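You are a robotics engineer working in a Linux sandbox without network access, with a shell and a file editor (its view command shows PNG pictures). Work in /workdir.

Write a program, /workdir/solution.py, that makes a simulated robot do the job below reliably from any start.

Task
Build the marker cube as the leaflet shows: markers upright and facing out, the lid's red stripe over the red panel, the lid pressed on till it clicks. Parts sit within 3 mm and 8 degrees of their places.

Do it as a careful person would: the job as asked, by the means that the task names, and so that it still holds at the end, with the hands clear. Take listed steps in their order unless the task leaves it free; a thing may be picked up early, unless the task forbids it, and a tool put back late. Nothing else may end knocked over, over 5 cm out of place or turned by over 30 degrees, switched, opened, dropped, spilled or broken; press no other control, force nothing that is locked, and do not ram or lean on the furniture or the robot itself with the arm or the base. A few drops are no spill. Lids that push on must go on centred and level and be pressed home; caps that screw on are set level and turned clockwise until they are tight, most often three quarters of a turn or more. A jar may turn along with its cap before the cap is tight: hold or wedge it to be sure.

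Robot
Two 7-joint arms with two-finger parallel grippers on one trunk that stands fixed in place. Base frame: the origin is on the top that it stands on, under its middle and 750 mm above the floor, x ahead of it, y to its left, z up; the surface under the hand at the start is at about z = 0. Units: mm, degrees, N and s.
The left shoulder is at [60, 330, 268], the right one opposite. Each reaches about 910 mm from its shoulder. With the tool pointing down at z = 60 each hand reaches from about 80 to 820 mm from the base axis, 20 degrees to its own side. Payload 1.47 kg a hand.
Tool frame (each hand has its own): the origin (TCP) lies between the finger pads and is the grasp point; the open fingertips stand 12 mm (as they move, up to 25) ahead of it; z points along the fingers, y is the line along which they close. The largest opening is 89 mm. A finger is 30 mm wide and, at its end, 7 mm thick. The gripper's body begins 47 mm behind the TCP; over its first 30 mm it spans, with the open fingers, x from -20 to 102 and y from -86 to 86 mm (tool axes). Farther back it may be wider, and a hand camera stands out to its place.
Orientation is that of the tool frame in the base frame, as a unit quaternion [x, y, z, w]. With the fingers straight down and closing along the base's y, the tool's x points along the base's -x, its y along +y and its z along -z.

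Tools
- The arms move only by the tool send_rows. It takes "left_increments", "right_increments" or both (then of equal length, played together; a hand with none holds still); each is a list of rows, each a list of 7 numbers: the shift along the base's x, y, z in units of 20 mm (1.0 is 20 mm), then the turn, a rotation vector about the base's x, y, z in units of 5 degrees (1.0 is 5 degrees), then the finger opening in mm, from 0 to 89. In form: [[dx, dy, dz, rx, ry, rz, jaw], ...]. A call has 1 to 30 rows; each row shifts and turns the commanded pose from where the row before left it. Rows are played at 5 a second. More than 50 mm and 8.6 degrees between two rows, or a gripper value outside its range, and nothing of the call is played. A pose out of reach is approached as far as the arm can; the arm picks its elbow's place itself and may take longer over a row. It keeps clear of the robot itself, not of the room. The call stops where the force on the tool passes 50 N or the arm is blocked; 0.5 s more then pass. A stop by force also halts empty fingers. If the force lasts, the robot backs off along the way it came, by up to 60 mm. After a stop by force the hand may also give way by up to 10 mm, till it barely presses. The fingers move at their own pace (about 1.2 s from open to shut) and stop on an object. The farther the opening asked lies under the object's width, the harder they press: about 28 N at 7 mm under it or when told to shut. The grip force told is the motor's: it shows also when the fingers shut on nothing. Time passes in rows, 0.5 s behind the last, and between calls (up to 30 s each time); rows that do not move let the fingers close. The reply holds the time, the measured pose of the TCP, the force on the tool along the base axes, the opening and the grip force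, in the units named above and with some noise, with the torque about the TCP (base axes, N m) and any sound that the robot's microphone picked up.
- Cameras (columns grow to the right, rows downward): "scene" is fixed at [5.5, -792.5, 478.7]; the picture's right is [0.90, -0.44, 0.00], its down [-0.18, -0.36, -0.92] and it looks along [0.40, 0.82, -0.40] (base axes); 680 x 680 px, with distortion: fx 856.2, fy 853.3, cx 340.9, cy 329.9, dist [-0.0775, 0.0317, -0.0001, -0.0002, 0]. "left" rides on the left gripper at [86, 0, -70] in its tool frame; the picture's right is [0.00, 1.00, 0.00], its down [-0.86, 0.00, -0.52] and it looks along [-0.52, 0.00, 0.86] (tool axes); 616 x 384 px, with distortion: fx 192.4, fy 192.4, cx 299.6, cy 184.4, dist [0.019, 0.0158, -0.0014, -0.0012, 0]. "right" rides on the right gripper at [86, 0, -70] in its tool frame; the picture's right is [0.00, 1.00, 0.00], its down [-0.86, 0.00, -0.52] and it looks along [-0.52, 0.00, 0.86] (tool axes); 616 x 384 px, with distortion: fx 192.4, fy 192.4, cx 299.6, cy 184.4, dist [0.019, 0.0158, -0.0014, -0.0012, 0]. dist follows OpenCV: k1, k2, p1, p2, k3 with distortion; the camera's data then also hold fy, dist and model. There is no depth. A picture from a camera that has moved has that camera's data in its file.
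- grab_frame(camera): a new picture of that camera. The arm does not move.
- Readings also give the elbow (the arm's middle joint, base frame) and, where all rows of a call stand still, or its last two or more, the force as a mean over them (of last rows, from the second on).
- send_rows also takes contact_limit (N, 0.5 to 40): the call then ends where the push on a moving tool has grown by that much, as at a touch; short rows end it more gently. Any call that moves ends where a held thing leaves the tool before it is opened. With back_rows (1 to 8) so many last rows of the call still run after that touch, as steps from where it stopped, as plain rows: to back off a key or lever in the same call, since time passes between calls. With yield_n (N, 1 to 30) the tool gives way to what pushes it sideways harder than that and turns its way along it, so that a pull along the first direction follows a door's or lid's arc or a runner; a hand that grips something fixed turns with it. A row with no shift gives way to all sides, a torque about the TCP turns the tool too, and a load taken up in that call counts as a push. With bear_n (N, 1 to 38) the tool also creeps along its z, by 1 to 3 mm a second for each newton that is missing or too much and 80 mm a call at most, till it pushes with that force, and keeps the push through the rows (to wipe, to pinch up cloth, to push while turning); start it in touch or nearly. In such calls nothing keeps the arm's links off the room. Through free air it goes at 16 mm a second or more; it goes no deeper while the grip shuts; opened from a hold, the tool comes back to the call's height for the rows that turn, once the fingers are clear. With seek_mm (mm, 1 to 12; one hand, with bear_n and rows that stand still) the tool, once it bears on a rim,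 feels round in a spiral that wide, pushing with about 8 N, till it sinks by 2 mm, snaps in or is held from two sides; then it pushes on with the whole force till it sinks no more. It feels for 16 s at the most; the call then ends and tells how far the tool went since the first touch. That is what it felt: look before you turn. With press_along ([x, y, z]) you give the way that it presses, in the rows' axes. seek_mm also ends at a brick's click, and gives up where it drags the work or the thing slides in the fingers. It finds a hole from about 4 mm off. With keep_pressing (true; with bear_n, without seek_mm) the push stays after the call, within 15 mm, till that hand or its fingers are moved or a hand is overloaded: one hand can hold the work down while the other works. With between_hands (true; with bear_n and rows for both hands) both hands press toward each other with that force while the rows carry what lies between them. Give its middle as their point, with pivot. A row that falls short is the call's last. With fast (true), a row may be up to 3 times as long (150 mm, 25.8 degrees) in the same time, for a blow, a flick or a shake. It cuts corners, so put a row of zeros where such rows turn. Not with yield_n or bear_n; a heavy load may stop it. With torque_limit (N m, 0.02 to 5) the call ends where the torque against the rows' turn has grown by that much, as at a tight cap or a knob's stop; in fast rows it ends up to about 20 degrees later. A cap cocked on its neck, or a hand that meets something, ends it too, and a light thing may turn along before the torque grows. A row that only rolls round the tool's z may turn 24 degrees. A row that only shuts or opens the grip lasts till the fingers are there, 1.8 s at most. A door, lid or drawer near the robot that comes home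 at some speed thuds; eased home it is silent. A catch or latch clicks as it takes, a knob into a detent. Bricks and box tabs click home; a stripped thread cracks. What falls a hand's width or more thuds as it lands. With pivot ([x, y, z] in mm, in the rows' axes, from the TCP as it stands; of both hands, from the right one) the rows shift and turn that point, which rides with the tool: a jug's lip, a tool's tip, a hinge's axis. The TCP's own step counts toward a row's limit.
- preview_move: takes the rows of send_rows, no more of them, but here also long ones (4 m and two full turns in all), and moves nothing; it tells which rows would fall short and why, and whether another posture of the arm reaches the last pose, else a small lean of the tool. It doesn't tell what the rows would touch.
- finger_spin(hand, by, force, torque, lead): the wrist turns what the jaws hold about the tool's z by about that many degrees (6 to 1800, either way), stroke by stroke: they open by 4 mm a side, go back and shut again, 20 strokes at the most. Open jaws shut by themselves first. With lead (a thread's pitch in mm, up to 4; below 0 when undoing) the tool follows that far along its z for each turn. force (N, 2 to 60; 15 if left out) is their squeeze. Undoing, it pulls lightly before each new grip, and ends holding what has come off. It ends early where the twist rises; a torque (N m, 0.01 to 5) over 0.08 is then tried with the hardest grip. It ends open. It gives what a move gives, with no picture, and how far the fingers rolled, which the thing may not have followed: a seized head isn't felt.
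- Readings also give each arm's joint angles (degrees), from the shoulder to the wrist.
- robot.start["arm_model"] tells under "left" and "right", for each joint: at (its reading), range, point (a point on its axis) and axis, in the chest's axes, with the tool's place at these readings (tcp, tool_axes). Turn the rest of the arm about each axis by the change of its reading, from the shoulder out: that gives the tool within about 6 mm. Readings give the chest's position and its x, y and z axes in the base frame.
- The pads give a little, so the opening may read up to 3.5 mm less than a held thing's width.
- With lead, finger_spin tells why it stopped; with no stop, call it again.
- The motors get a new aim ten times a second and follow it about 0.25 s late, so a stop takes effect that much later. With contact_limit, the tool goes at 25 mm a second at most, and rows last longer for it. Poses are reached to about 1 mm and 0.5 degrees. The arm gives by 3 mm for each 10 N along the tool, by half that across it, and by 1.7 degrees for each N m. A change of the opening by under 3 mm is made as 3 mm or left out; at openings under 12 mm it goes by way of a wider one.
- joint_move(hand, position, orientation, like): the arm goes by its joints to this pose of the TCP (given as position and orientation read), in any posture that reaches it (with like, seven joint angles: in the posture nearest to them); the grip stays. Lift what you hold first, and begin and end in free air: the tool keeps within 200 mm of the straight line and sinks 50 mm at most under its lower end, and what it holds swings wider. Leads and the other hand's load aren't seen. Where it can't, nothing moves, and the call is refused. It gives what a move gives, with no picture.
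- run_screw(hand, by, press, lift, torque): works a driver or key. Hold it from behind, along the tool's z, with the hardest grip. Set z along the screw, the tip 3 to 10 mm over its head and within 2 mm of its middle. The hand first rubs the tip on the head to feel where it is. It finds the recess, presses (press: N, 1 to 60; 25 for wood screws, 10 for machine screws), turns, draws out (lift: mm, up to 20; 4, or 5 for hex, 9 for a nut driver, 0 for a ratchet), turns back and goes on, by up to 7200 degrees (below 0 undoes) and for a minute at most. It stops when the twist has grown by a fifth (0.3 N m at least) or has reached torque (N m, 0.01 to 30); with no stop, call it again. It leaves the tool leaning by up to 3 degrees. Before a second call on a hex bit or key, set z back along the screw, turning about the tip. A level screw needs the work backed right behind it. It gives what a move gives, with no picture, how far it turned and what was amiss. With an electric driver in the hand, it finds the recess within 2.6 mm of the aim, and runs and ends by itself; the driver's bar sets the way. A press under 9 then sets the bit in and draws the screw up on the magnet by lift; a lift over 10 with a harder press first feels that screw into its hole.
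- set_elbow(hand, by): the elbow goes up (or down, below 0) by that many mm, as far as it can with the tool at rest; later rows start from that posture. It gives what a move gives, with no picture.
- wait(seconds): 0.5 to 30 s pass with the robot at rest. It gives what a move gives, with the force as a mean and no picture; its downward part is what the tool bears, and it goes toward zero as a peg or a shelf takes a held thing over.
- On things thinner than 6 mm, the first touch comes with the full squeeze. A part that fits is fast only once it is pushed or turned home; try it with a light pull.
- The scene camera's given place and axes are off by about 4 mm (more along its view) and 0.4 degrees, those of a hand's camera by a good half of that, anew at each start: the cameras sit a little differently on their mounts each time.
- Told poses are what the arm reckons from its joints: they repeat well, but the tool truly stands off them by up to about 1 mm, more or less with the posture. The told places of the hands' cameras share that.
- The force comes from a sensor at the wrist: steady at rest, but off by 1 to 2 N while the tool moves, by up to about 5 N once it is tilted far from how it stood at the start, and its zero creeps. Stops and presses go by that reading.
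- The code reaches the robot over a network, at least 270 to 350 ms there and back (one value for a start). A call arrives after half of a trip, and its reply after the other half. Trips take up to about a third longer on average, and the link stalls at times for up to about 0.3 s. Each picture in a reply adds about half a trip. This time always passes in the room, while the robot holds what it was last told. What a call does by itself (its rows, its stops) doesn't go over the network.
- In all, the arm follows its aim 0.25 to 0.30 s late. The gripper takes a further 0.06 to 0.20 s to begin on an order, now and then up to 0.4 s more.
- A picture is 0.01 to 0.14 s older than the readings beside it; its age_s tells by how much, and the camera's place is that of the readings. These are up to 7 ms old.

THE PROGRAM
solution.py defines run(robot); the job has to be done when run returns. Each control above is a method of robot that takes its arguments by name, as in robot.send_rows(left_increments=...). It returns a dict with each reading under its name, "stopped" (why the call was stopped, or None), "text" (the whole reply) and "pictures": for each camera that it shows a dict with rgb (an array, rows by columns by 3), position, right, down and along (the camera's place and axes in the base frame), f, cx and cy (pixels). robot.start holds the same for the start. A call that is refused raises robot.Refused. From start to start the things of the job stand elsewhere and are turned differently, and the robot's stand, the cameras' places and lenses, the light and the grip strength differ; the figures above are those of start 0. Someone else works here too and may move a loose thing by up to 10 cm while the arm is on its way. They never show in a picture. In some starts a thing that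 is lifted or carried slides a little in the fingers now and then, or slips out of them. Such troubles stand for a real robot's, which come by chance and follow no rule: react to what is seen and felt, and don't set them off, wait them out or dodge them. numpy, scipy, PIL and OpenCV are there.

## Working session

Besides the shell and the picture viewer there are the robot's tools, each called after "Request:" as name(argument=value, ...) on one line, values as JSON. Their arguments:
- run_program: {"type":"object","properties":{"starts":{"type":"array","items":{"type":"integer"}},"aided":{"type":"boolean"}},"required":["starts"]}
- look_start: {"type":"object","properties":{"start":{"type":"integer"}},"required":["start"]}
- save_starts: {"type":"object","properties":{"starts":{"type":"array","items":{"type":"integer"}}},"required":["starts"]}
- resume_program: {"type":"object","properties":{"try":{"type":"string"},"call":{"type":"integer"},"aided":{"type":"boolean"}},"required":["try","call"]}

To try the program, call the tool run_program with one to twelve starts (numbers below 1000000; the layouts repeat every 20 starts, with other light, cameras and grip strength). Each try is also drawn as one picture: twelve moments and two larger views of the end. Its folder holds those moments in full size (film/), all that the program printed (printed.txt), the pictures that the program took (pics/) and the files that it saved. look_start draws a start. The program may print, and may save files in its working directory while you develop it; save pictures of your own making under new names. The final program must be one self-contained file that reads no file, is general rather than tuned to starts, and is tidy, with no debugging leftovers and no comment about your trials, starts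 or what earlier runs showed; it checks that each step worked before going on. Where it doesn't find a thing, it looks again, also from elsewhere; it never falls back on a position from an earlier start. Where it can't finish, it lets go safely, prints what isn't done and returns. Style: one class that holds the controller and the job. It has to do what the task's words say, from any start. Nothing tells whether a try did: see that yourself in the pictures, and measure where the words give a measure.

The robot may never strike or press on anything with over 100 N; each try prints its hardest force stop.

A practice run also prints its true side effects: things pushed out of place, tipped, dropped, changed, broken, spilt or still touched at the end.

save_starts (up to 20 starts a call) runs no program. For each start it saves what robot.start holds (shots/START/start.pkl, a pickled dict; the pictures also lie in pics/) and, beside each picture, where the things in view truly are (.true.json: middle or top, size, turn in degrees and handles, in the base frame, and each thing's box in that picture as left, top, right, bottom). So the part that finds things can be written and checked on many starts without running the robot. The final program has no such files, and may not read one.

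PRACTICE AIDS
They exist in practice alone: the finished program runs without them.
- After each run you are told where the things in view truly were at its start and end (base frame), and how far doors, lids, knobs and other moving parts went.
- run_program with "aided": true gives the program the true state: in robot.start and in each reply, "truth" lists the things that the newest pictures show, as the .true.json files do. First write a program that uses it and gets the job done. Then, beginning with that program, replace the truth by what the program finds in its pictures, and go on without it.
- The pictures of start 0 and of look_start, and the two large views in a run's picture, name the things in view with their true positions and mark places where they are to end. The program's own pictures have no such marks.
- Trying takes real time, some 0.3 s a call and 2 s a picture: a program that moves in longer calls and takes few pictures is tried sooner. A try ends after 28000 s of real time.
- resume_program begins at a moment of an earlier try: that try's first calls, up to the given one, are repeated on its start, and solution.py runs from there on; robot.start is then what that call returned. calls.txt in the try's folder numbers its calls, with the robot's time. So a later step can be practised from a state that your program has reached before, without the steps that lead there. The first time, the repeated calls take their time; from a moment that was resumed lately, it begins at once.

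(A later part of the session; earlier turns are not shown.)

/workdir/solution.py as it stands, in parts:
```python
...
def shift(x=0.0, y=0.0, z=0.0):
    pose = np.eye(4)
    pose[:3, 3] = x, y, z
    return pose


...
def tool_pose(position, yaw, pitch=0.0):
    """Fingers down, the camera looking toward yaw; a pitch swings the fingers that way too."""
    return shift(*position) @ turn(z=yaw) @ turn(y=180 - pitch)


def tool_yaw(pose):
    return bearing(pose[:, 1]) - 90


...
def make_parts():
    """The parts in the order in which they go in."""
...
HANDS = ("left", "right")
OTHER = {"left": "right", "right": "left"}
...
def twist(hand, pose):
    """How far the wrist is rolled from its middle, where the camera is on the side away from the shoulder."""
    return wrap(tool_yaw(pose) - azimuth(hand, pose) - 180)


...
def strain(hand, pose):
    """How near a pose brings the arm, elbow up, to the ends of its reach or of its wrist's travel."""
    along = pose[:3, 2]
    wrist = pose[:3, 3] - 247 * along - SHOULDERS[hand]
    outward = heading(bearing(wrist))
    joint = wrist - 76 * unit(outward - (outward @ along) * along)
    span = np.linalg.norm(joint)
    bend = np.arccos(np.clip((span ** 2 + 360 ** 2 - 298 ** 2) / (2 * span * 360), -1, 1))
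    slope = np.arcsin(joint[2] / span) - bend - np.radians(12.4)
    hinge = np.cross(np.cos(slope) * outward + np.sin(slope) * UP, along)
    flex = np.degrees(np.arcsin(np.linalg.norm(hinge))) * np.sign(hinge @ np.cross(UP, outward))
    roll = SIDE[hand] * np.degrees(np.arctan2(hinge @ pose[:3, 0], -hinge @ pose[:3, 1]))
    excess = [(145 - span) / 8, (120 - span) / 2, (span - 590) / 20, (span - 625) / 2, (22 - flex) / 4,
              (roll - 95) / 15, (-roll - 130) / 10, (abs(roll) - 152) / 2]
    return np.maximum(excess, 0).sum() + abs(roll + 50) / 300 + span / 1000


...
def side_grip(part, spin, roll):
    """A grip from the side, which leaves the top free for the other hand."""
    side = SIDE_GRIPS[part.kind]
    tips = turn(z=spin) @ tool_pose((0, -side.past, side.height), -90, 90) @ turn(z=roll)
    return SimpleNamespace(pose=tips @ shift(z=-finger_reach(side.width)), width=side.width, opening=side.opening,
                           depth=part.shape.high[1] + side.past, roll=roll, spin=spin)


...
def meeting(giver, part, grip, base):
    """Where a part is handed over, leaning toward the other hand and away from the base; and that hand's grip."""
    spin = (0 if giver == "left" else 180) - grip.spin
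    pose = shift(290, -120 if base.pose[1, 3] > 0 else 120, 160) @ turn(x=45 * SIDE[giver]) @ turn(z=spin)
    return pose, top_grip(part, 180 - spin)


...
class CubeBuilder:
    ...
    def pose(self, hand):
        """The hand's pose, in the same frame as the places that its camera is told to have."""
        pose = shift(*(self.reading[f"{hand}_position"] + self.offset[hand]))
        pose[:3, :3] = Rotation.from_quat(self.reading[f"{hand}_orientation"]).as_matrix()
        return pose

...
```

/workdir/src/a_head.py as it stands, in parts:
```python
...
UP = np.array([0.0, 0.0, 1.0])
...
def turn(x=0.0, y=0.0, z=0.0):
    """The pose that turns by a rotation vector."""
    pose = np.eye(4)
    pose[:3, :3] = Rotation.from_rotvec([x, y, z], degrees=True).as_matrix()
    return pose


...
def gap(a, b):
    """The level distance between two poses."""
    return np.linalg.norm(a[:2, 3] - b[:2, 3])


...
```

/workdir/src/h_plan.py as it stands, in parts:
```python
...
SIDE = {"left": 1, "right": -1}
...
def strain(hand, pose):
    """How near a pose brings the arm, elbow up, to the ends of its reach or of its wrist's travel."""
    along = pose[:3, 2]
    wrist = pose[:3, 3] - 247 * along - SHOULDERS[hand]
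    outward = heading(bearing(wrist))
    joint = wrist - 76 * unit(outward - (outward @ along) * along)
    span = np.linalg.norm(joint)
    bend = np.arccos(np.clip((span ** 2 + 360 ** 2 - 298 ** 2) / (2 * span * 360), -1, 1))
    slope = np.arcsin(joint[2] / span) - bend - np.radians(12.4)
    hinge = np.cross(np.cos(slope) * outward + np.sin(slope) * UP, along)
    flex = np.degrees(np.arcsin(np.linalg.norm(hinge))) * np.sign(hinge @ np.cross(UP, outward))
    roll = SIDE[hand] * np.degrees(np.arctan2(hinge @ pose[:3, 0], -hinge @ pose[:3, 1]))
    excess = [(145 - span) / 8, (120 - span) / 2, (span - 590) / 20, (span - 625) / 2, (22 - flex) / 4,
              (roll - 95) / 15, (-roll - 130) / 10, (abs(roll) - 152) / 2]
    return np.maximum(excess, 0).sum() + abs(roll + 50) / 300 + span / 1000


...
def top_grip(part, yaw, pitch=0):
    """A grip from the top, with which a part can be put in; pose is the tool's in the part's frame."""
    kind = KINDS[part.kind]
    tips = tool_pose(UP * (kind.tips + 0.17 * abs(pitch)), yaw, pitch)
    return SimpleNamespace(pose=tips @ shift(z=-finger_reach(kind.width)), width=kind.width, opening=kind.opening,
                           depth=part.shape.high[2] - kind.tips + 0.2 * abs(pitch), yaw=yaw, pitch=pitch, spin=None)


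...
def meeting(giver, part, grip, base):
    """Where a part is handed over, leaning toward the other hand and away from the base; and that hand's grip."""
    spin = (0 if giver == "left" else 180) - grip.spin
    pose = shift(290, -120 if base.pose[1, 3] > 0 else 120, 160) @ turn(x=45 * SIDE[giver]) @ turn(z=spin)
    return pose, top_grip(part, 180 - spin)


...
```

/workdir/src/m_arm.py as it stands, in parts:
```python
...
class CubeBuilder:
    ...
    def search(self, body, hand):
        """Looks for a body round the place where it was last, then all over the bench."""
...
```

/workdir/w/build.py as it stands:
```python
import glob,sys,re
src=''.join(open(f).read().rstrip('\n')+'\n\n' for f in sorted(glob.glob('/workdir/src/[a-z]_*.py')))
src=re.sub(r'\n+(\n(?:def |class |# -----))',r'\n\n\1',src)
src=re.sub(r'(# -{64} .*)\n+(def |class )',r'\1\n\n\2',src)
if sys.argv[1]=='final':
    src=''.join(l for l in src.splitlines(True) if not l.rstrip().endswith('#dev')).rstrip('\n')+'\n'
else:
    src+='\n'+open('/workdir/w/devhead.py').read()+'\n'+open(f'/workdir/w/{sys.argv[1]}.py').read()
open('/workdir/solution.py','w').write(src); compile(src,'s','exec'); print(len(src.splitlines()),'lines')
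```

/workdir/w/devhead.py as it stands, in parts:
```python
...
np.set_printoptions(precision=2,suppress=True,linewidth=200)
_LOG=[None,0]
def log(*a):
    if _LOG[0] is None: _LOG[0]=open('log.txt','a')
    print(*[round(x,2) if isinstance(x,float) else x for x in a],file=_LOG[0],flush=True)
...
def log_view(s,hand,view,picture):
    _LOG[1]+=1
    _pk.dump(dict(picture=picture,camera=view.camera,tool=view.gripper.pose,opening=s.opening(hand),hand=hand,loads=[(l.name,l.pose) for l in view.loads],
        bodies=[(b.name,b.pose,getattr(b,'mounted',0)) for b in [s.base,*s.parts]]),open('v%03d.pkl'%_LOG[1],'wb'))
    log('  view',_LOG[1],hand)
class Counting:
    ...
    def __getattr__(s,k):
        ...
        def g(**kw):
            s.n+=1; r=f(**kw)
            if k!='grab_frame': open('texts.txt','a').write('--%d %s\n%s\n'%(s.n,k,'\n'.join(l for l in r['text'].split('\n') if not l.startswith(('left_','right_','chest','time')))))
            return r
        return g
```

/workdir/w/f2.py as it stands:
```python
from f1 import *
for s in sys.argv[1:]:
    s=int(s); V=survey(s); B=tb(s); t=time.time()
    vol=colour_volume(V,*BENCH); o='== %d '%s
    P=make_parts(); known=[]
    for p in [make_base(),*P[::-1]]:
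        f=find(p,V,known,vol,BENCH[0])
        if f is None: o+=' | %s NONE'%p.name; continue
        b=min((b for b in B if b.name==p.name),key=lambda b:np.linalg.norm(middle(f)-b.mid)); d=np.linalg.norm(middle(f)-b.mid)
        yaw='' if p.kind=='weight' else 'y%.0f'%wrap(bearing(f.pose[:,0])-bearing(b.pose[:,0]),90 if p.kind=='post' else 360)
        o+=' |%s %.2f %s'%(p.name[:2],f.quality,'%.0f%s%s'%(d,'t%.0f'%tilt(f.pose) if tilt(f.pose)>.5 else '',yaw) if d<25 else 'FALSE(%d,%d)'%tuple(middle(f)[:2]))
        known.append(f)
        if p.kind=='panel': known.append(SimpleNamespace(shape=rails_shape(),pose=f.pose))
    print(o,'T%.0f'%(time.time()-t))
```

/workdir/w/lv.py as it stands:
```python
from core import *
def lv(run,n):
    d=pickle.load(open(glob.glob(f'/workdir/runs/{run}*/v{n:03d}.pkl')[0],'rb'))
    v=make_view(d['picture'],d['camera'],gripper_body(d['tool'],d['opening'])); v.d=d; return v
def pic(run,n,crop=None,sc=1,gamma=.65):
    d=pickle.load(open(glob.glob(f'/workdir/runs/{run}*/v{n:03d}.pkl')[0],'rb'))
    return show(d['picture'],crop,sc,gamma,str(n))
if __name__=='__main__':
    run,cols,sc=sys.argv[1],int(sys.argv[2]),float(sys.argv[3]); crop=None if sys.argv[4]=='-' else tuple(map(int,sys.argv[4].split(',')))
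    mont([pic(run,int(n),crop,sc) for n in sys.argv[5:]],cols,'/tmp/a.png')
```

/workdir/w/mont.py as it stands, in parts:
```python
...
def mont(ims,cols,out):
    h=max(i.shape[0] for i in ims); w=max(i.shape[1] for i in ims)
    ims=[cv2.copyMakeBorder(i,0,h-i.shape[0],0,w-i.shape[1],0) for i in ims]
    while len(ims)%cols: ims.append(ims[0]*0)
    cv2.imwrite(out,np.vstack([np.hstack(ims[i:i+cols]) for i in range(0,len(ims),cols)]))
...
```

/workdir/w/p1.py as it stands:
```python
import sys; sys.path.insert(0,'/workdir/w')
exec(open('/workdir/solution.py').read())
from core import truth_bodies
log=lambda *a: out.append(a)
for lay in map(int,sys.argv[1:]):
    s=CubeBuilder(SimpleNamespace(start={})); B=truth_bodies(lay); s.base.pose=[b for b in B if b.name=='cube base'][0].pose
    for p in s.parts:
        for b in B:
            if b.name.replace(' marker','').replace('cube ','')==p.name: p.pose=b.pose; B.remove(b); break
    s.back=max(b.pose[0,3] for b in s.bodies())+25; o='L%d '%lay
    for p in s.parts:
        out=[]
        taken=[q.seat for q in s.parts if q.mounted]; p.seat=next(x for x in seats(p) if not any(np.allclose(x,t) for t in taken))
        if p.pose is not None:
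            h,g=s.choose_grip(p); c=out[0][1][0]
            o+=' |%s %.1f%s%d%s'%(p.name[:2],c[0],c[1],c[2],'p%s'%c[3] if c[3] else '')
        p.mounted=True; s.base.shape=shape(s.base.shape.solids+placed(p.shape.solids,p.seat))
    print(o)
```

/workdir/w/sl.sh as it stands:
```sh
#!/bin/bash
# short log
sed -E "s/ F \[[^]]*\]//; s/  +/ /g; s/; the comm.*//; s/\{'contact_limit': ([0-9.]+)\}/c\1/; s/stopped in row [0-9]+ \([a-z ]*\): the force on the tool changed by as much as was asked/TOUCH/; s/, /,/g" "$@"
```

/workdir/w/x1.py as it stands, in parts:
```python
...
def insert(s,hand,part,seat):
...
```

```bash
cd /workdir/w; cat > /tmp/m.py <<'EOF'
import sys; sys.path.insert(0,'/workdir/w')
src=open('/workdir/solution.py').read().replace("    excess = [(145","    print('   span %.0f flex %.0f roll %.0f'%(span,flex,roll),end=' ')\n    excess = [(145")
exec(src)
for h,p in (('left',tool_pose((330,400,300),90)),('right',tool_pose((330,-400,300),-90)),('left',tool_pose((292,22,175),-112)),('left',tool_pose((400,374,84),90))):
    print(h,round(strain(h,p),2),round(twist(h,p)))
base=SimpleNamespace(pose=shift(300,50,0)); part=make_parts()[0]
for y in (50,-50):
  base.pose=shift(300,y,0)
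  for h in HANDS:
    for roll in (0,180):
        g=side_grip(part,0,roll); pose,t=meeting(h,part,g,base)
        print(h,roll,round(strain(h,pose@g.pose),1),round(tool_yaw(pose@g.pose)),round(strain(OTHER[h],pose@t.pose),1),round(tool_yaw(pose@t.pose)))
EOF
python /tmp/m.py; cd ..; w/sl.sh runs/010_start8/log.txt | grep -B1 '^\[' | grep mv | cut -c1-120 | head -30
```

```text
   span 345 flex 82 roll -105 left 0.53 -105
   span 345 flex 82 roll -105 right 0.53 105
   span 346 flex 54 roll 121 left 2.65 121
   span 274 flex 37 roll -97 left 0.43 -97
   span 295 flex -27 roll 54    span 186 flex 67 roll -26 left 0 13.0 -90 0.3 -180
   span 295 flex -27 roll -126    span 186 flex 67 roll -26 left 180 12.9 -270 0.3 -180
   span 177 flex 58 roll 63    span 276 flex 30 roll -28 right 0 0.6 -270 0.3 -180
   span 177 flex 58 roll -117    span 276 flex 30 roll -28 right 180 0.4 -90 0.3 -180
   span 177 flex 58 roll 63    span 276 flex 30 roll -28 left 0 0.6 -90 0.3 -180
   span 177 flex 58 roll -117    span 276 flex 30 roll -28 left 180 0.4 -270 0.3 -180
   span 295 flex -27 roll 54    span 186 flex 67 roll -26 right 0 13.0 -270 0.3 -180
   span 295 flex -27 roll -126    span 186 flex 67 roll -26 right 180 12.9 -90 0.3 -180
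 mv7 l t17 [330. 126. 180.2] y-90 e [ 0. 1.1 -0.3 -0.3 -0.2 -0. ] o 21.7 0.2 J [-30,-38,39,160,74,75,55] 
 mv9 r t22 [330.9 -24. 303.6] y-180 e [ 0.9 -0.5 0.1 0.3 -0.4 -0. ] o 27.9 0.0 J [0,-36,26,145,65,65,-5] 
 mv12 r t33 [329.6 83.4 198.1] y-180 e [-0.5 0.8 0.7 -0.1 -0.2 0.2] o 27.9 0.1 J [3,-10,47,140,80,34,-14] c6 
 mv22 l t60 [330.3 125.1 180.1] y-270 e [ 0.2 0.3 -0.2 -0.2 -0.1 0. ] o 21.7 0.0 J [17,-29,-2,162,59,52,-115] 
 mv24 r t65 [330.8 -23.2 303.9] y-180 e [ 0.5 0.2 0.4 0. -0. 0.1] o 27.9 0.1 J [1,-36,25,144,64,64,-4] 
 mv27 r t76 [329.2 82.9 198.1] y-180 e [-1.1 0.2 0.7 0.1 -0.1 -0.1] o 27.9 0.0 J [3,-10,47,141,80,34,-14] c6 
 mv37 l t100 [331.1 5.6 181.3] y-90 e [ 1.1 1.1 1. 0.1 -0.5 -0. ] o 21.7 0.1 J [-26,-35,58,151,89,63,66] 
 mv39 r t105 [ 330.8 -143.1 303.4] y-180 e [ 0.5 0.3 -0.1 0. -0.1 -0. ] o 27.9 0.1 J [-8,-42,10,149,53,79,-14] 
 mv41 r t115 [330.4 -36.9 197.3] y-180 e [ 0.1 0.4 -0.1 -0.1 -0.1 0.1] o 27.9 0.1 J [0,-27,31,154,76,53,-21] c6 
 mv49 l t141 [330.4 4.6 180.2] y-270 e [ 0.4 0.1 -0.1 0.1 -0.3 0. ] o 21.7 0.1 J [19,-18,20,152,77,40,-112] 
 mv51 r t146 [ 330.4 -143.6 304. ] y-180 e [ 0.1 -0.2 0.5 0.3 -0. -0. ] o 27.9 0.0 J [-8,-42,10,149,53,79,-14] 
 mv53 r t157 [330.4 -37.5 197.4] y-180 e [ 0.1 -0.2 -0. -0.2 0.1 0.1] o 27.9 0.1 J [-1,-27,31,154,75,54,-21] c6 
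 mv61 l t180 [ 329.6 -115.3 180.1] y-90 e [-0.4 0.2 -0.2 -0.5 0.1 0.1] o 21.7 0.1 J [-38,-25,86,136,94,48,73] 
 mv63 r t185 [ 330. -263.3 303.5] y-180 e [-0.3 0.1 0. 0.3 -0. -0. ] o 27.9 0.0 J [-17,-36,-4,144,40,90,-26] 
 mv65 r t196 [ 330. -157.9 197.9] y-180 e [-0.3 -0.6 0.5 0. -0. 0.4] o 27.9 0.1 J [-8,-34,12,160,58,67,-29] c6 
 mv73 l t222 [ 329.7 -114.6 180.6] y90 e [-0.3 0.9 0.3 -0.1 -0. 0. ] o 21.7 0.1 J [-36,25,94,142,36,3,-75] 
 mv75 r t228 [ 330.1 -263.4 303.3] y-180 e [-0.2 -0. -0.2 -0.1 0. 0.3] o 27.9 0.0 J [-17,-36,-4,144,39,90,-26] 
 mv77 r t238 [ 330.4 -156.8 197.7] y-180 e [ 0.1 0.5 0.3 -0.2 0.2 -0.2] o 27.9 0.1 J [-8,-34,13,160,59,67,-29] c6 
 mv85 l t266 [250.2 4.9 179.9] y-90 e [ 0.2 0.4 -0.4 -0. -0.1 0. ] o 21.7 0.1 J [-14,-61,57,164,98,76,76] 
 mv87 r t272 [ 250.7 -143.8 303.2] y-180 e [ 0.4 -0.4 -0.3 0.3 -0.1 -0. ] o 27.9 0.1 J [-8,-63,8,159,52,89,-9] 
 mv89 r t282 [250.6 -37.4 197.3] y-180 e [ 0.3 -0.1 -0.1 -0.3 -0. 0.1] o 27.9 0.0 J [-3,-54,41,166,84,68,-13] c6 
 mv97 l t308 [249.5 5.4 181.2] y-270 e [-0.5 0.9 0.9 -0.2 0.2 0.1] o 21.7 0.0 J [34,-32,18,164,82,35,-104] 
 mv99 r t314 [ 250.5 -143.9 303.7] y-180 e [ 0.2 -0.5 0.2 0.2 0.4 0.2] o 27.9 0.0 J [-9,-62,8,159,52,90,-9] 
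 mv101 r t325 [249.8 -36.6 197.5] y-180 e [-0.5 0.7 0.1 -0.1 -0.2 0.2] o 27.9 0.1 J [-3,-55,41,166,85,68,-14] c6 
```

```bash
cd /workdir; python - <<'EOF'
p='src/h_plan.py'; s=open(p).read()
s=s.replace('''    flex = np.degrees(np.arcsin(np.linalg.norm(hinge))) * np.sign(hinge @ np.cross(UP, outward))
''','''    flex = np.degrees(np.arcsin(np.linalg.norm(hinge)))
    flipped = hinge @ np.cross(UP, outward) < -0.15
''').replace("(22 - flex) / 4,\n","(22 - flex) / 4, 4 * flipped,\n")
s=s.replace('''    pose = shift(290, -120 if base.pose[1, 3] > 0 else 120, 160) @ turn(x=45 * SIDE[giver]) @ turn(z=spin)
    return pose, top_grip(part, 180 - spin)''','''    place = max((shift(270, y * SIDE[giver], 160) for y in (0, 120)), key=lambda place: gap(place, base.pose))
    return place @ turn(x=45 * SIDE[giver]) @ turn(z=spin), top_grip(part, 180 - spin)''')
open(p,'w').write(s)
p='w/devhead.py'; s=open(p).read()
s=s.replace("s.n+=1; r=f(**kw)\n","s.n+=1; r=f(**kw)\n            if k=='grab_frame': _TRUTH[0]=r.get('truth')\n")
s=s.replace("_LOG=[None,0]","_LOG=[None,0]; _TRUTH=[None]")
s=s.replace("dict(picture=picture,","dict(truth=_TRUTH[0],picture=picture,")
open(p,'w').write(s)
EOF
cat > w/sum.py <<'EOF'
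import sys,glob,re
for d in sorted(glob.glob(f'/workdir/runs/{sys.argv[1]}*')):
    try: L=open(d+'/log.txt').read().split('\n')
    except FileNotFoundError: print(d,'no log'); continue
    o=[]; view=0; call=0; ins=None
    for l in L:
        if l.startswith('  view'): view=int(l.split()[1])
        m=re.match(r'  mv(\d+)',l)
        if m: call=int(m.group(1))
        if l.startswith('TROUBLE'): o.append('\n   c%d v%d %s'%(call,view,l[8:]))
        if l.startswith('INSERT'): ins=re.search(r' (\d+) height (\S+)',l).groups()
        if l.startswith('check'):
            q=re.search(r'whole (\S+) .* part (\S+) ',l).groups()
            o.append(' %s%s%s'%(l[6:8],'#'+ins[0] if ins[0]!='0' else '','(q%s/%s)'%q if float(q[0])<.6 or float(q[1])<.5 else ''))
        if l.startswith('spot') and 'None' in l: o.append(' [%s]'%l)
        if l.startswith('calibrate') and float(l.split()[-1])<.93: o.append(' [cal %s]'%l.split()[-1])
    pr=open(d+'/printed.txt').read().strip().split('\n')[-1][:110] if glob.glob(d+'/printed.txt') else ''
    print(d.split('/')[-1],'c%d v%d'%(call,view),''.join(o),'=>',pr)
EOF
python w/build.py full
```

```text
1351 lines
```

Request:
run_program(starts=[201,203,204,206,208,219], aided=true)

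```text
start 201: the program ran to its end; ended at 536 s after 242 calls; force stops 0; side effects: none; picture: runs/013_start201/film.png
truly, at the start (base frame, mm): cube base middle [283.0, -71.0, 51.0], turned 93.0 degrees; brass weight middle [354.0, 236.0, 28.0], turned -71.0 degrees; brass weight middle [319.0, 295.0, 28.0], turned -126.0 degrees; steel weight middle [226.0, 175.0, 28.0], turned -67.0 degrees; corner post middle [400.0, 374.0, 48.0], turned -90.0 degrees; corner post middle [400.0, 318.0, 48.0], turned -90.0 degrees; corner post middle [400.0, 262.0, 48.0], turned -90.0 degrees; corner post middle [400.0, 206.0, 48.0], turned -90.0 degrees; red marker panel middle [370.0, -358.0, 45.0], turned -90.0 degrees; blue marker panel middle [260.0, -358.0, 45.0], turned -90.0 degrees; green marker panel middle [425.0, -358.0, 45.0], turned -90.0 degrees; yellow marker panel middle [315.0, -358.0, 45.0], turned -90.0 degrees; cube lid middle [308.0, -215.0, 19.0], turned -19.0 degrees; kitting board middle [340.0, -290.0, 11.0], turned -90.0 degrees; violet test lamp middle [486.0, -536.0, 42.0], turned 142.0 degrees; leaflet middle [575.0, 0.0, 133.0], turned -90.0 degrees
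truly, at the end (base frame, mm): cube base middle [283.0, -71.0, 51.0], turned 94.0 degrees; brass weight middle [302.0, -88.0, 34.0], turned -147.0 degrees; brass weight middle [319.0, 295.0, 28.0], turned -126.0 degrees; steel weight middle [226.0, 175.0, 28.0], turned -67.0 degrees; corner post middle [400.0, 374.0, 48.0], turned -90.0 degrees; corner post middle [400.0, 318.0, 48.0], turned -90.0 degrees; corner post middle [400.0, 262.0, 48.0], turned -90.0 degrees; corner post middle [400.0, 206.0, 48.0], turned -90.0 degrees; red marker panel middle [370.0, -358.0, 45.0], turned -90.0 degrees; blue marker panel middle [260.0, -358.0, 45.0], turned -90.0 degrees; green marker panel middle [425.0, -358.0, 45.0], turned -90.0 degrees; yellow marker panel middle [315.0, -358.0, 45.0], turned -90.0 degrees; cube lid middle [308.0, -215.0, 19.0], turned -19.0 degrees; grey lead middle [126.0, -644.0, 11.0]; test lamp switch middle [467.0, -561.0, 30.0], turned to 7.0 degrees (shut -7.0, open 7.0); table scale middle [330.0, 725.0, 9.0], turned -90.0 degrees
truly, parts that move: test lamp switch turns from -7 (shut) to 7 (open) degrees: 7 at the start, 7 to 7 on the way, 7 at the end; table scale tare button slides from 0 (shut) to 2 (open) mm: -0 at the start, -0 to -0 on the way, -0 at the end
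brass weight: it is not seen in its seat
brass weight: the brass weight is nowhere to be seen
brass weight: the brass weight is nowhere to be seen
brass weight: the brass weight is nowhere to be seen
brass weight: the brass weight is nowhere to be seen
brass weight: the brass weight is nowhere to be seen
brass weight: the brass weight is nowhere to be seen
brass weight: the brass weight is nowhere to be seen
Stopped: the brass weight could not be put in. Not in place: brass weight, brass weight, steel weight, corner post, corner post, corner post, corner post, yellow panel, green panel, blue panel, red panel, lid

start 203: the program ran to its end; ended at 555 s after 253 calls; force stops 0; side effects: none; picture: runs/013_start203/film.png
truly, at the start (base frame, mm): cube base middle [320.0, 174.0, 51.0], turned -82.0 degrees; brass weight middle [373.0, 306.0, 20.0], turned -104.0 degrees; brass weight middle [325.0, 586.0, 11.0], turned -176.0 degrees; steel weight middle [214.0, 394.0, 28.0], turned 132.0 degrees; corner post middle [350.0, 524.0, 48.0], turned -90.0 degrees; corner post middle [350.0, 468.0, 48.0], turned -90.0 degrees; corner post middle [350.0, 412.0, 48.0], turned -90.0 degrees; corner post middle [350.0, 356.0, 48.0], turned -90.0 degrees; red marker panel middle [320.0, -208.0, 45.0], turned -90.0 degrees; blue marker panel middle [210.0, -208.0, 45.0], turned -90.0 degrees; green marker panel middle [375.0, -208.0, 45.0], turned -90.0 degrees; yellow marker panel middle [265.0, -208.0, 45.0], turned -90.0 degrees; cube lid middle [301.0, -5.0, 17.0], turned -117.0 degrees; leaflet middle [525.0, 150.0, 133.0], turned -90.0 degrees; kitting board middle [290.0, 440.0, 10.0], turned -90.0 degrees; small white box middle [481.0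, 551.0, 34.0], turned -90.0 degrees
truly, at the end (base frame, mm): cube base middle [320.0, 174.0, 51.0], turned -82.0 degrees; brass weight middle [373.0, 306.0, 20.0], turned -104.0 degrees; brass weight middle [299.0, 189.0, 34.0], turned 25.0 degrees; steel weight middle [214.0, 394.0, 28.0], turned 132.0 degrees; corner post middle [350.0, 524.0, 48.0], turned -90.0 degrees; corner post middle [350.0, 468.0, 48.0], turned -90.0 degrees; corner post middle [350.0, 412.0, 48.0], turned -90.0 degrees; corner post middle [350.0, 356.0, 48.0], turned -90.0 degrees; red marker panel middle [320.0, -208.0, 45.0], turned -90.0 degrees; blue marker panel middle [210.0, -208.0, 45.0], turned -90.0 degrees; green marker panel middle [375.0, -208.0, 45.0], turned -90.0 degrees; yellow marker panel middle [265.0, -208.0, 45.0], turned -90.0 degrees; cube lid middle [301.0, -5.0, 17.0], turned -117.0 degrees; kitting board middle [290.0, 440.0, 10.0], turned -90.0 degrees; tracker power switch middle [445.0, -550.0, 51.0], turned to -7.0 degrees (shut -7.0, open 7.0); log key middle [445.0, -600.0, 48.0], slid to -0.0 (shut 0.0, open 5.0)
truly, parts that move: tracker power switch turns from -7 (shut) to 7 (open) degrees: -7 at the start, -7 to -7 on the way, -7 at the end; log key slides from 0 (shut) to 5 (open) mm: -0 at the start, -0 to -0 on the way, -0 at the end; test lamp switch turns from -7 (shut) to 7 (open) degrees: 7 at the start, 7 to 7 on the way, 7 at the end; calibration key slides from 0 (shut) to 5 (open) mm: -0 at the start, -0 to -0 on the way, -0 at the end; table scale tare button slides from 0 (shut) to 2 (open) mm: -0 at the start, -0 to -0 on the way, -0 at the end; mailer box lid turns from 0 (shut) to 125 (open) degrees: -0 at the start, -0 to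 -0 on the way, -0 at the end
brass weight: it is not where it was
brass weight: it is not seen in its seat
brass weight: the brass weight is nowhere to be seen
brass weight: the brass weight is nowhere to be seen
brass weight: the brass weight is nowhere to be seen
brass weight: the brass weight is nowhere to be seen
brass weight: the brass weight is nowhere to be seen
brass weight: the brass weight is nowhere to be seen
Stopped: the brass weight could not be put in. Not in place: brass weight, brass weight, steel weight, corner post, corner post, corner post, corner post, yellow panel, green panel, blue panel, red panel, lid

start 204: the program ran to its end; ended at 531 s after 241 calls; force stops 0; side effects: none; picture: runs/013_start204/film.png
truly, at the start (base frame, mm): cube base middle [375.0, 35.0, 51.0], turned 14.0 degrees; brass weight middle [363.0, 352.0, 28.0], turned -11.0 degrees; brass weight middle [464.0, 473.0, 20.0], turned 40.0 degrees; steel weight middle [198.0, 227.0, 11.0], turned -92.0 degrees; corner post middle [400.0, 424.0, 48.0], turned -90.0 degrees; corner post middle [400.0, 368.0, 48.0], turned -90.0 degrees; corner post middle [400.0, 312.0, 48.0], turned -90.0 degrees; corner post middle [400.0, 256.0, 48.0], turned -90.0 degrees; red marker panel middle [370.0, -308.0, 45.0], turned -90.0 degrees; blue marker panel middle [260.0, -308.0, 45.0], turned -90.0 degrees; green marker panel middle [425.0, -308.0, 45.0], turned -90.0 degrees; yellow marker panel middle [315.0, -308.0, 45.0], turned -90.0 degrees; cube lid middle [363.0, -138.0, 19.0], turned 40.0 degrees; kitting board middle [340.0, -240.0, 11.0], turned -90.0 degrees; leaflet middle [575.0, 50.0, 133.0], turned -90.0 degrees; kitting board middle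 [340.0, 340.0, 10.0], turned -90.0 degrees
truly, at the end (base frame, mm): cube base middle [375.0, 35.0, 51.0], turned 14.0 degrees; brass weight middle [362.0, 12.0, 34.0], turned -77.0 degrees; brass weight middle [464.0, 473.0, 20.0], turned 40.0 degrees; steel weight middle [198.0, 227.0, 11.0], turned -92.0 degrees; corner post middle [400.0, 424.0, 48.0], turned -90.0 degrees; corner post middle [400.0, 368.0, 48.0], turned -90.0 degrees; corner post middle [400.0, 312.0, 48.0], turned -90.0 degrees; corner post middle [400.0, 256.0, 48.0], turned -90.0 degrees; red marker panel middle [370.0, -308.0, 45.0], turned -90.0 degrees; blue marker panel middle [260.0, -308.0, 45.0], turned -90.0 degrees; green marker panel middle [425.0, -308.0, 45.0], turned -90.0 degrees; yellow marker panel middle [315.0, -308.0, 45.0], turned -90.0 degrees; cube lid middle [363.0, -138.0, 19.0], turned 40.0 degrees; grey lead middle [126.0, -594.0, 11.0]; table scale tare button middle [244.0, 720.0, 19.0], slid to -0.0 (shut 0.0, open 2.0); test lamp switch middle [467.0, -511.0, 30.0], turned to 7.0 degrees (shut -7.0, open 7.0)
truly, parts that move: table scale tare button slides from 0 (shut) to 2 (open) mm: -0 at the start, -0 to -0 on the way, -0 at the end; test lamp switch turns from -7 (shut) to 7 (open) degrees: 7 at the start, 7 to 7 on the way, 7 at the end
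brass weight: it is not seen in its seat
brass weight: the brass weight is nowhere to be seen
brass weight: the brass weight is nowhere to be seen
brass weight: the brass weight is nowhere to be seen
brass weight: the brass weight is nowhere to be seen
brass weight: the brass weight is nowhere to be seen
brass weight: the brass weight is nowhere to be seen
brass weight: the brass weight is nowhere to be seen
Stopped: the brass weight could not be put in. Not in place: brass weight, brass weight, steel weight, corner post, corner post, corner post, corner post, yellow panel, green panel, blue panel, red panel, lid

start 206: the program ran to its end; ended at 557 s after 240 calls; force stops 0; side effects: none; picture: runs/013_start206/film.png
truly, at the start (base frame, mm): cube base middle [318.0, 156.0, 51.0], turned 124.0 degrees; brass weight middle [254.0, 310.0, 28.0], turned 68.0 degrees; brass weight middle [246.0, 444.0, 28.0], turned -108.0 degrees; steel weight middle [162.0, 296.0, 28.0], turned -102.0 degrees; corner post middle [345.0, 480.0, 48.0], turned -93.0 degrees; corner post middle [342.0, 424.0, 48.0], turned -93.0 degrees; corner post middle [339.0, 368.0, 48.0], turned -93.0 degrees; corner post middle [336.0, 312.0, 48.0], turned -93.0 degrees; red marker panel middle [320.0, -258.0, 45.0], turned -90.0 degrees; green marker panel middle [375.0, -258.0, 45.0], turned -90.0 degrees; yellow marker panel middle [265.0, -258.0, 45.0], turned -90.0 degrees; cube lid middle [317.0, -74.0, 19.0], turned -40.0 degrees; leaflet middle [525.0, 100.0, 133.0], turned -90.0 degrees; small white box middle [481.0, 501.0, 34.0], turned -90.0 degrees; mailer box lid middle [740.0, 3.0, 75.0], turned to -0.0 degrees (shut 0.0, open 125.0); kitting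 board middle [281.0, 399.0, 10.0], turned -93.0 degrees
truly, at the end (base frame, mm): cube base middle [318.0, 156.0, 51.0], turned 124.0 degrees; brass weight middle [254.0, 310.0, 28.0], turned 68.0 degrees; brass weight middle [343.0, 151.0, 34.0], turned -140.0 degrees; steel weight middle [162.0, 296.0, 28.0], turned -102.0 degrees; corner post middle [345.0, 480.0, 48.0], turned -93.0 degrees; corner post middle [342.0, 424.0, 48.0], turned -93.0 degrees; corner post middle [339.0, 368.0, 48.0], turned -93.0 degrees; corner post middle [336.0, 312.0, 48.0], turned -93.0 degrees; red marker panel middle [320.0, -258.0, 45.0], turned -90.0 degrees; blue marker panel middle [210.0, -258.0, 45.0], turned -90.0 degrees; green marker panel middle [375.0, -258.0, 45.0], turned -90.0 degrees; yellow marker panel middle [265.0, -258.0, 45.0], turned -90.0 degrees; cube lid middle [317.0, -74.0, 19.0], turned -40.0 degrees; tracker power switch middle [445.0, -600.0, 51.0], turned to -7.0 degrees (shut -7.0, open 7.0); test lamp switch middle [417.0, -461.0, 30.0], turned to 7.0 degrees (shut -7.0, open 7.0); kitting board middle [281.0, 399.0, 10.0], turned -93.0 degrees
truly, parts that move: mailer box lid turns from 0 (shut) to 125 (open) degrees: -0 at the start, -0 to -0 on the way, -0 at the end; tracker power switch turns from -7 (shut) to 7 (open) degrees: -7 at the start, -7 to -7 on the way, -7 at the end; test lamp switch turns from -7 (shut) to 7 (open) degrees: 7 at the start, 7 to 7 on the way, 7 at the end; table scale tare button slides from 0 (shut) to 2 (open) mm: -0 at the start, -0 to -0 on the way, -0 at the end
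brass weight: it is not seen in its seat
brass weight: it is not where it was
brass weight: it is not where it was
brass weight: it is not where it was
brass weight: it is not where it was
brass weight: it is not where it was
brass weight: the brass weight is nowhere to be seen
brass weight: it is not where it was
Stopped: the brass weight could not be put in. Not in place: brass weight, brass weight, steel weight, corner post, corner post, corner post, corner post, yellow panel, green panel, blue panel, red panel, lid

start 208: the program ran to its end; ended at 528 s after 230 calls; force stops 0; side effects: none; picture: runs/013_start208/film.png
truly, at the start (base frame, mm): cube base middle [331.0, 71.0, 51.0], turned -25.0 degrees; brass weight middle [363.0, 312.0, 28.0], turned -3.0 degrees; brass weight middle [297.0, 483.0, 11.0], turned 179.0 degrees; steel weight middle [268.0, 330.0, 28.0], turned -56.0 degrees; corner post middle [400.0, 424.0, 48.0], turned -90.0 degrees; corner post middle [400.0, 368.0, 48.0], turned -90.0 degrees; corner post middle [400.0, 312.0, 48.0], turned -90.0 degrees; corner post middle [400.0, 256.0, 48.0], turned -90.0 degrees; red marker panel middle [370.0, -308.0, 45.0], turned -90.0 degrees; blue marker panel middle [260.0, -308.0, 45.0], turned -90.0 degrees; green marker panel middle [425.0, -308.0, 45.0], turned -90.0 degrees; yellow marker panel middle [315.0, -308.0, 45.0], turned -90.0 degrees; cube lid middle [316.0, -175.0, 19.0], turned 104.0 degrees; leaflet middle [575.0, 50.0, 133.0], turned -90.0 degrees; kitting board middle [340.0, -240.0, 11.0], turned -90.0 degrees; kitting board middle [340.0, 340.0, 10.0], turned -90.0 degrees
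truly, at the end (base frame, mm): cube base middle [331.0, 71.0, 51.0], turned -25.0 degrees; brass weight middle [307.0, 62.0, 34.0], turned -118.0 degrees; brass weight middle [297.0, 483.0, 11.0], turned 179.0 degrees; steel weight middle [268.0, 330.0, 28.0], turned -56.0 degrees; corner post middle [400.0, 424.0, 48.0], turned -90.0 degrees; corner post middle [400.0, 368.0, 48.0], turned -90.0 degrees; corner post middle [400.0, 312.0, 48.0], turned -90.0 degrees; corner post middle [400.0, 256.0, 48.0], turned -90.0 degrees; red marker panel middle [370.0, -308.0, 45.0], turned -90.0 degrees; blue marker panel middle [260.0, -308.0, 45.0], turned -90.0 degrees; green marker panel middle [425.0, -308.0, 45.0], turned -90.0 degrees; yellow marker panel middle [315.0, -308.0, 45.0], turned -90.0 degrees; cube lid middle [316.0, -175.0, 19.0], turned 104.0 degrees; grey lead middle [126.0, -594.0, 11.0]; test lamp switch middle [467.0, -511.0, 30.0], turned to 7.0 degrees (shut -7.0, open 7.0); yellow lead middle [125.0, -688.0, 11.0]
truly, parts that move: table scale tare button slides from 0 (shut) to 2 (open) mm: -0 at the start, -0 to -0 on the way, -0 at the end; test lamp switch turns from -7 (shut) to 7 (open) degrees: 7 at the start, 7 to 7 on the way, 7 at the end; tracker power switch turns from -7 (shut) to 7 (open) degrees: -7 at the start, -7 to -7 on the way, -7 at the end
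brass weight: it is not seen in its seat
brass weight: the brass weight is nowhere to be seen
brass weight: the brass weight is nowhere to be seen
brass weight: the brass weight is nowhere to be seen
brass weight: the brass weight is nowhere to be seen
brass weight: the brass weight is nowhere to be seen
brass weight: the brass weight is nowhere to be seen
brass weight: the brass weight is nowhere to be seen
Stopped: the brass weight could not be put in. Not in place: brass weight, brass weight, steel weight, corner post, corner post, corner post, corner post, yellow panel, green panel, blue panel, red panel, lid

start 219: the program ran to its end; ended at 528 s after 230 calls; force stops 0; side effects: none; picture: runs/013_start219/film.png
truly, at the start (base frame, mm): cube base middle [314.0, -26.0, 51.0], turned 94.0 degrees; brass weight middle [310.0, 249.0, 28.0], turned -164.0 degrees; brass weight middle [267.0, 361.0, 28.0], turned 89.0 degrees; steel weight middle [197.0, 196.0, 28.0], turned -16.0 degrees; corner post middle [348.0, 391.0, 48.0], turned -90.0 degrees; corner post middle [348.0, 335.0, 48.0], turned -90.0 degrees; corner post middle [348.0, 279.0, 48.0], turned -90.0 degrees; corner post middle [348.0, 223.0, 48.0], turned -90.0 degrees; red marker panel middle [320.0, -358.0, 45.0], turned -90.0 degrees; blue marker panel middle [210.0, -358.0, 45.0], turned -90.0 degrees; green marker panel middle [375.0, -358.0, 45.0], turned -90.0 degrees; yellow marker panel middle [265.0, -358.0, 45.0], turned -90.0 degrees; cube lid middle [256.0, -231.0, 19.0], turned 116.0 degrees; leaflet middle [525.0, 0.0, 133.0], turned -90.0 degrees; kitting board middle [290.0, -290.0, 11.0], turned -90.0 degrees; kitting board middle [288.0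, 307.0, 10.0], turned -90.0 degrees
truly, at the end (base frame, mm): cube base middle [314.0, -26.0, 51.0], turned 94.0 degrees; brass weight middle [333.0, -42.0, 34.0], turned 113.0 degrees; brass weight middle [267.0, 361.0, 28.0], turned 89.0 degrees; steel weight middle [197.0, 196.0, 28.0], turned -16.0 degrees; corner post middle [348.0, 391.0, 48.0], turned -90.0 degrees; corner post middle [348.0, 335.0, 48.0], turned -90.0 degrees; corner post middle [348.0, 279.0, 48.0], turned -90.0 degrees; corner post middle [348.0, 223.0, 48.0], turned -90.0 degrees; red marker panel middle [320.0, -358.0, 45.0], turned -90.0 degrees; blue marker panel middle [210.0, -358.0, 45.0], turned -90.0 degrees; green marker panel middle [375.0, -358.0, 45.0], turned -90.0 degrees; yellow marker panel middle [265.0, -358.0, 45.0], turned -90.0 degrees; cube lid middle [256.0, -231.0, 19.0], turned 116.0 degrees; test lamp switch middle [417.0, -561.0, 30.0], turned to 7.0 degrees (shut -7.0, open 7.0); violet test lamp middle [436.0, -536.0, 42.0], turned 142.0 degrees; table scale middle [280.0, 725.0, 9.0], turned -90.0 degrees
truly, parts that move: test lamp switch turns from -7 (shut) to 7 (open) degrees: 7 at the start, 7 to 7 on the way, 7 at the end; mailer box lid turns from 0 (shut) to 125 (open) degrees: -0 at the start, -0 to -0 on the way, -0 at the end; table scale tare button slides from 0 (shut) to 2 (open) mm: -0 at the start, -0 to -0 on the way, -0 at the end
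brass weight: it is not seen in its seat
brass weight: the brass weight is nowhere to be seen
brass weight: the brass weight is nowhere to be seen
brass weight: the brass weight is nowhere to be seen
brass weight: the brass weight is nowhere to be seen
brass weight: the brass weight is nowhere to be seen
brass weight: the brass weight is nowhere to be seen
brass weight: the brass weight is nowhere to be seen
Stopped: the brass weight could not be put in. Not in place: brass weight, brass weight, steel weight, corner post, corner post, corner post, corner post, yellow panel, green panel, blue panel, red panel, lid
```

```bash
cd /workdir; python w/sum.py 013
```

```text
013_start201 c242 v99  br#5(q0.86/0.0)
   c67 v22 brass weight it is not seen in its seat [spot brass weight None] [spot brass weight None]
   c93 v33 brass weight the brass weight is nowhere to be seen [spot brass weight None] [spot brass weight None]
   c117 v44 brass weight the brass weight is nowhere to be seen [spot brass weight None] [spot brass weight None]
   c142 v55 brass weight the brass weight is nowhere to be seen [spot brass weight None] [spot brass weight None]
   c166 v66 brass weight the brass weight is nowhere to be seen [spot brass weight None] [spot brass weight None]
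   c191 v77 brass weight the brass weight is nowhere to be seen [spot brass weight None] [spot brass weight None]
   c215 v88 brass weight the brass weight is nowhere to be seen [spot brass weight None] [spot brass weight None]
   c240 v99 brass weight the brass weight is nowhere to be seen => Stopped: the brass weight could not be put in. Not in place: brass weight, brass weight, steel weight, corner 
013_start203 c253 v94 
   c41 v17 brass weight it is not where it was br#12(q0.86/0.0)
   c104 v28 brass weight it is not seen in its seat [spot brass weight None] [spot brass weight None]
   c130 v39 brass weight the brass weight is nowhere to be seen [spot brass weight None] [spot brass weight None]
   c154 v50 brass weight the brass weight is nowhere to be seen [spot brass weight None] [spot brass weight None]
   c178 v61 brass weight the brass weight is nowhere to be seen [spot brass weight None] [spot brass weight None]
   c202 v72 brass weight the brass weight is nowhere to be seen [spot brass weight None] [spot brass weight None]
   c227 v83 brass weight the brass weight is nowhere to be seen [spot brass weight None] [spot brass weight None]
   c251 v94 brass weight the brass weight is nowhere to be seen => Stopped: the brass weight could not be put in. Not in place: brass weight, brass weight, steel weight, corner 
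013_start204 c241 v99  br#5(q0.87/0.0)
   c67 v22 brass weight it is not seen in its seat [spot brass weight None] [spot brass weight None]
   c92 v33 brass weight the brass weight is nowhere to be seen [spot brass weight None] [spot brass weight None]
   c116 v44 brass weight the brass weight is nowhere to be seen [spot brass weight None] [spot brass weight None]
   c141 v55 brass weight the brass weight is nowhere to be seen [spot brass weight None] [spot brass weight None]
   c165 v66 brass weight the brass weight is nowhere to be seen [spot brass weight None] [spot brass weight None]
   c190 v77 brass weight the brass weight is nowhere to be seen [spot brass weight None] [spot brass weight None]
   c214 v88 brass weight the brass weight is nowhere to be seen [spot brass weight None] [spot brass weight None]
   c239 v99 brass weight the brass weight is nowhere to be seen => Stopped: the brass weight could not be put in. Not in place: brass weight, brass weight, steel weight, corner 
013_start206 c240 v104  br(q0.82/0.0)
   c56 v21 brass weight it is not seen in its seat [spot brass weight None]
   c82 v33 brass weight it is not where it was [spot brass weight None]
   c109 v45 brass weight it is not where it was [spot brass weight None]
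   c135 v57 brass weight it is not where it was [spot brass weight None]
   c161 v69 brass weight it is not where it was [spot brass weight None]
   c188 v81 brass weight it is not where it was [spot brass weight None] [spot brass weight None]
   c212 v92 brass weight the brass weight is nowhere to be seen [spot brass weight None]
   c238 v104 brass weight it is not where it was => Stopped: the brass weight could not be put in. Not in place: brass weight, brass weight, steel weight, corner 
013_start208 c230 v98  br(q0.88/0.0)
   c56 v21 brass weight it is not seen in its seat [spot brass weight None] [spot brass weight None]
   c81 v32 brass weight the brass weight is nowhere to be seen [spot brass weight None] [spot brass weight None]
   c105 v43 brass weight the brass weight is nowhere to be seen [spot brass weight None] [spot brass weight None]
   c130 v54 brass weight the brass weight is nowhere to be seen [spot brass weight None] [spot brass weight None]
   c154 v65 brass weight the brass weight is nowhere to be seen [spot brass weight None] [spot brass weight None]
   c179 v76 brass weight the brass weight is nowhere to be seen [spot brass weight None] [spot brass weight None]
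   c203 v87 brass weight the brass weight is nowhere to be seen [spot brass weight None] [spot brass weight None]
   c228 v98 brass weight the brass weight is nowhere to be seen => Stopped: the brass weight could not be put in. Not in place: brass weight, brass weight, steel weight, corner 
013_start219 c230 v98  br(q0.87/0.0)
   c55 v21 brass weight it is not seen in its seat [spot brass weight None] [spot brass weight None]
   c81 v32 brass weight the brass weight is nowhere to be seen [spot brass weight None] [spot brass weight None]
   c105 v43 brass weight the brass weight is nowhere to be seen [spot brass weight None] [spot brass weight None]
   c130 v54 brass weight the brass weight is nowhere to be seen [spot brass weight None] [spot brass weight None]
   c154 v65 brass weight the brass weight is nowhere to be seen [spot brass weight None] [spot brass weight None]
   c179 v76 brass weight the brass weight is nowhere to be seen [spot brass weight None] [spot brass weight None]
   c203 v87 brass weight the brass weight is nowhere to be seen [spot brass weight None] [spot brass weight None]
   c228 v98 brass weight the brass weight is nowhere to be seen => Stopped: the brass weight could not be put in. Not in place: brass weight, brass weight, steel weight, corner 
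```

```bash
cd /workdir; for r in 201 203 208; do echo "== $r"; awk '/TROUBLE.*seat/{exit} /====/{f=1} f' runs/013_start$r/log.txt | grep -v "^  mv\|view" | cut -c1-170 | tr -s ' '; done; cd w; python - <<'EOF'
from lv import *
ims=[]
for r,n in (('013_start201',20),('013_start201',21),('013_start201',22),('013_start203',26),('013_start203',27),('013_start203',28)):
    ims.append(pic(r,n,(190,90,430,330),1.6))
mont(ims,3,'/tmp/a.png')
EOF
```

```text
== 201
==== brass weight
plans [(np.float64(1.0), 'l', -192, 0), (np.float64(1.0), 'l', -177, 0), (np.float64(1.1), 'r', -12, 0), (np.float64(1.1), 'r', 3, 0)]
sight brass weight (353.53 235.36 7.92 y4.5 t0.0) moved [ 0.2 0. -0.3 -0. 0. 1.5] q 0.64 0.68 40
plans [(np.float64(1.0), 'l', -191, 0), (np.float64(1.0), 'l', -176, 0), (np.float64(1.8), 'l', -161, 0), (np.float64(3.0), 'l', 19, 20)]
sight brass weight (353.00 235.76 7.76 y4.2 t0.0) moved [-0.5 0.4 -0.2 0. 0. -0.3] q 0.73 0.77 101
load [-1.32 -0.32 0.66 0.06 -1.19 0. ] [1.0, 1.0, 1.0, 0.03] 28
sight base (282.26 -71.88 0.07 y93.3 t0.0) moved [ 0.1 0.2 0.1 -0. 0. -0. ] q 0.87 0.99 564
load [-1.46 -0.33 1.05 0.06 -1.34 0. ] [0.95, 0.95, 0.95, 0.0] 21
sight base (282.44 -71.77 0.32 y93.4 t0.0) moved [ 0.2 0.1 0.3 -0. 0. 0.1] q 0.82 0.98 995
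INSERT brass weight 0 height 5.16 [-0.5 0.6]
load [-1.41 -0.2 0.75 0.04 -1.29 0. ] [0.52, 0.0, 0.0, 0.0] 21
sight base (282.41 -71.42 0.26 y93.4 t0.0) moved [-0. 0.4 -0.1 0. 0. -0. ] q 0.69 0.92 398
INSERT brass weight 1 height 4.58 [-0.45 0.66]
INSERT brass weight 2 height 5.58 [2.33 0.79]
INSERT brass weight 3 height 5.38 [1.81 1.37]
INSERT brass weight 4 height 3.98 [-0.15 1.09]
INSERT brass weight 5 height -1.32 [-0.5 0.13]
check brass weight whole 0.86 [ 0.1 -0.6 -0.1 -0. -0. -0. ] part 0.0 0.0 0 [0. 0. 0. 0. 0. 0.]
== 203
==== brass weight
plans [(np.float64(0.6), 'l', -200, 0), (np.float64(0.7), 'l', -215, 0), (np.float64(0.7), 'l', -230, 0), (np.float64(0.8), 'l', -245, 0)]
sight brass weight (327.20 579.45 8.00 y-5.4 t0.0) moved [ 3.1 4.4 0. -0. -0. -0.3] q 0.3 0.33 40
TROUBLE brass weight it is not where it was
==== brass weight
spot brass weight ('(324.55 567.11 10.67 y-176.7 t90.0)', 0.79)
plans [(np.float64(3.4), 'l', -87, 'side'), (np.float64(11.9), 'l', -267, 'side'), (np.float64(144.4), 'r', -87, 'side'), (np.float64(162.2), 'r', -267, 'side')]
sight brass weight (325.19 568.06 10.68 y-176.3 t90.0) moved [ 0.6 1. 0. -0. -0. 0.4] q 0.69 0.75 85
plans [(np.float64(3.4), 'l', -86, 'side'), (np.float64(11.9), 'l', -266, 'side')]
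sight brass weight (324.85 567.06 10.62 y-176.2 t90.0) moved [-0.3 -1. -0.1 0. 0. 0. ] q 0.75 0.8 188
sight brass weight (269.58 2.23 160.49 y4.8 t45.4) moved [-0.6 2.6 -0.2 0. -0.1 5.1] q 0.94 1.0 12
sight brass weight (268.54 4.01 158.71 y4.8 t45.4) moved [-1.2 1.7 -2. -0. 0. -0.1] q 0.96 1.0 22
load [ 0.21 0.34 -0.08 -0.06 0.18 0. ] [1.0, 1.0, 1.0, 0.04] 27
sight base (319.86 174.05 -0.24 y-81.3 t0.0) moved [ 0.2 0.4 -0.2 0. 0. 0.2] q 0.88 0.99 583
load [ 0.61 0.39 -0.13 -0.07 0.64 0. ] [0.95, 0.95, 0.95, 0.0] 20
sight base (320.08 174.01 0.54 y-81.4 t0.0) moved [ 0.2 -0. 0.8 0. 0. -0.1] q 0.83 0.97 1018
INSERT brass weight 0 height 3.96 [-1.14 -0.37]
load [ 0.36 0.39 -0.05 -0.07 0.35 0. ] [0.5, 0.5, 0.0, 0.0] 22
sight base (320.65 173.58 -0.11 y-81.3 t0.0) moved [ 0.6 -0.4 -0.7 -0. -0. 0.2] q 0.74 0.94 422
INSERT brass weight 1 height 4.74 [-0.58 -0.12]
INSERT brass weight 2 height 5.44 [ 0.8 -0.01]
INSERT brass weight 3 height 5.44 [1.01 0.66]
INSERT brass weight 4 height 4.24 [-0.55 0.08]
INSERT brass weight 5 height 4.64 [-0.43 0.17]
INSERT brass weight 6 height 5.44 [ 0.65 -1. ]
INSERT brass weight 7 height 5.34 [ 0.9 -1.34]
INSERT brass weight 8 height 5.64 [ 2.62 -0.27]
INSERT brass weight 9 height 5.44 [1.71 0.66]
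INSERT brass weight 10 height 5.54 [0.59 1.23]
INSERT brass weight 11 height 5.54 [-0.4 1.68]
INSERT brass weight 12 height -1.06 [-0.76 0.33]
check brass weight whole 0.86 [-0.5 0.4 0.2 0. 0. -0.2] part 0.0 0.0 3 [0. 0. 0. 0. 0. 0.]
== 208
==== brass weight
plans [(np.float64(1.3), 'l', -176, 0), (np.float64(3.6), 'r', 19, 20), (np.float64(3.8), 'r', -161, -20), (np.float64(4.3), 'r', 4, 20)]
sight brass weight (364.08 313.29 7.90 y-3.9 t0.0) moved [ 1.2 -0.1 0.3 -0. 0. -7.6] q 0.68 0.72 40
plans [(np.float64(1.4), 'l', -184, 0), (np.float64(3.7), 'l', -169, 0), (np.float64(6.2), 'l', -199, -20), (np.float64(6.4), 'l', 11, 20)]
sight brass weight (364.09 313.24 7.92 y-1.1 t0.0) moved [ 0. -0.1 0. 0. -0. 2.7] q 0.71 0.76 45
load [-1.98 -0.11 -0.91 0.01 -1.5 -0. ] [1.0, 1.0, 0.0, 0.03] 27
sight base (331.41 71.48 -0.24 y-25.0 t0.0) moved [ 0.3 -0.1 -0.2 0. 0. -0.1] q 0.88 0.99 568
load [-1.98 -0.1 -0.93 0.01 -1.5 -0. ] [0.86, 0.86, 0.86, 0.0] 14
sight base (331.45 71.64 -0.03 y-25.0 t0.0) moved [ 0. 0.2 0.2 -0. 0. 0. ] q 0.84 0.98 918
INSERT brass weight 0 height -0.0 [-0.62 0.05]
check brass weight whole 0.88 [-0.1 -0.1 -0. 0. -0. 0.1] part 0.0 0.0 4 [0. 0. 0. 0. 0. 0.]
```

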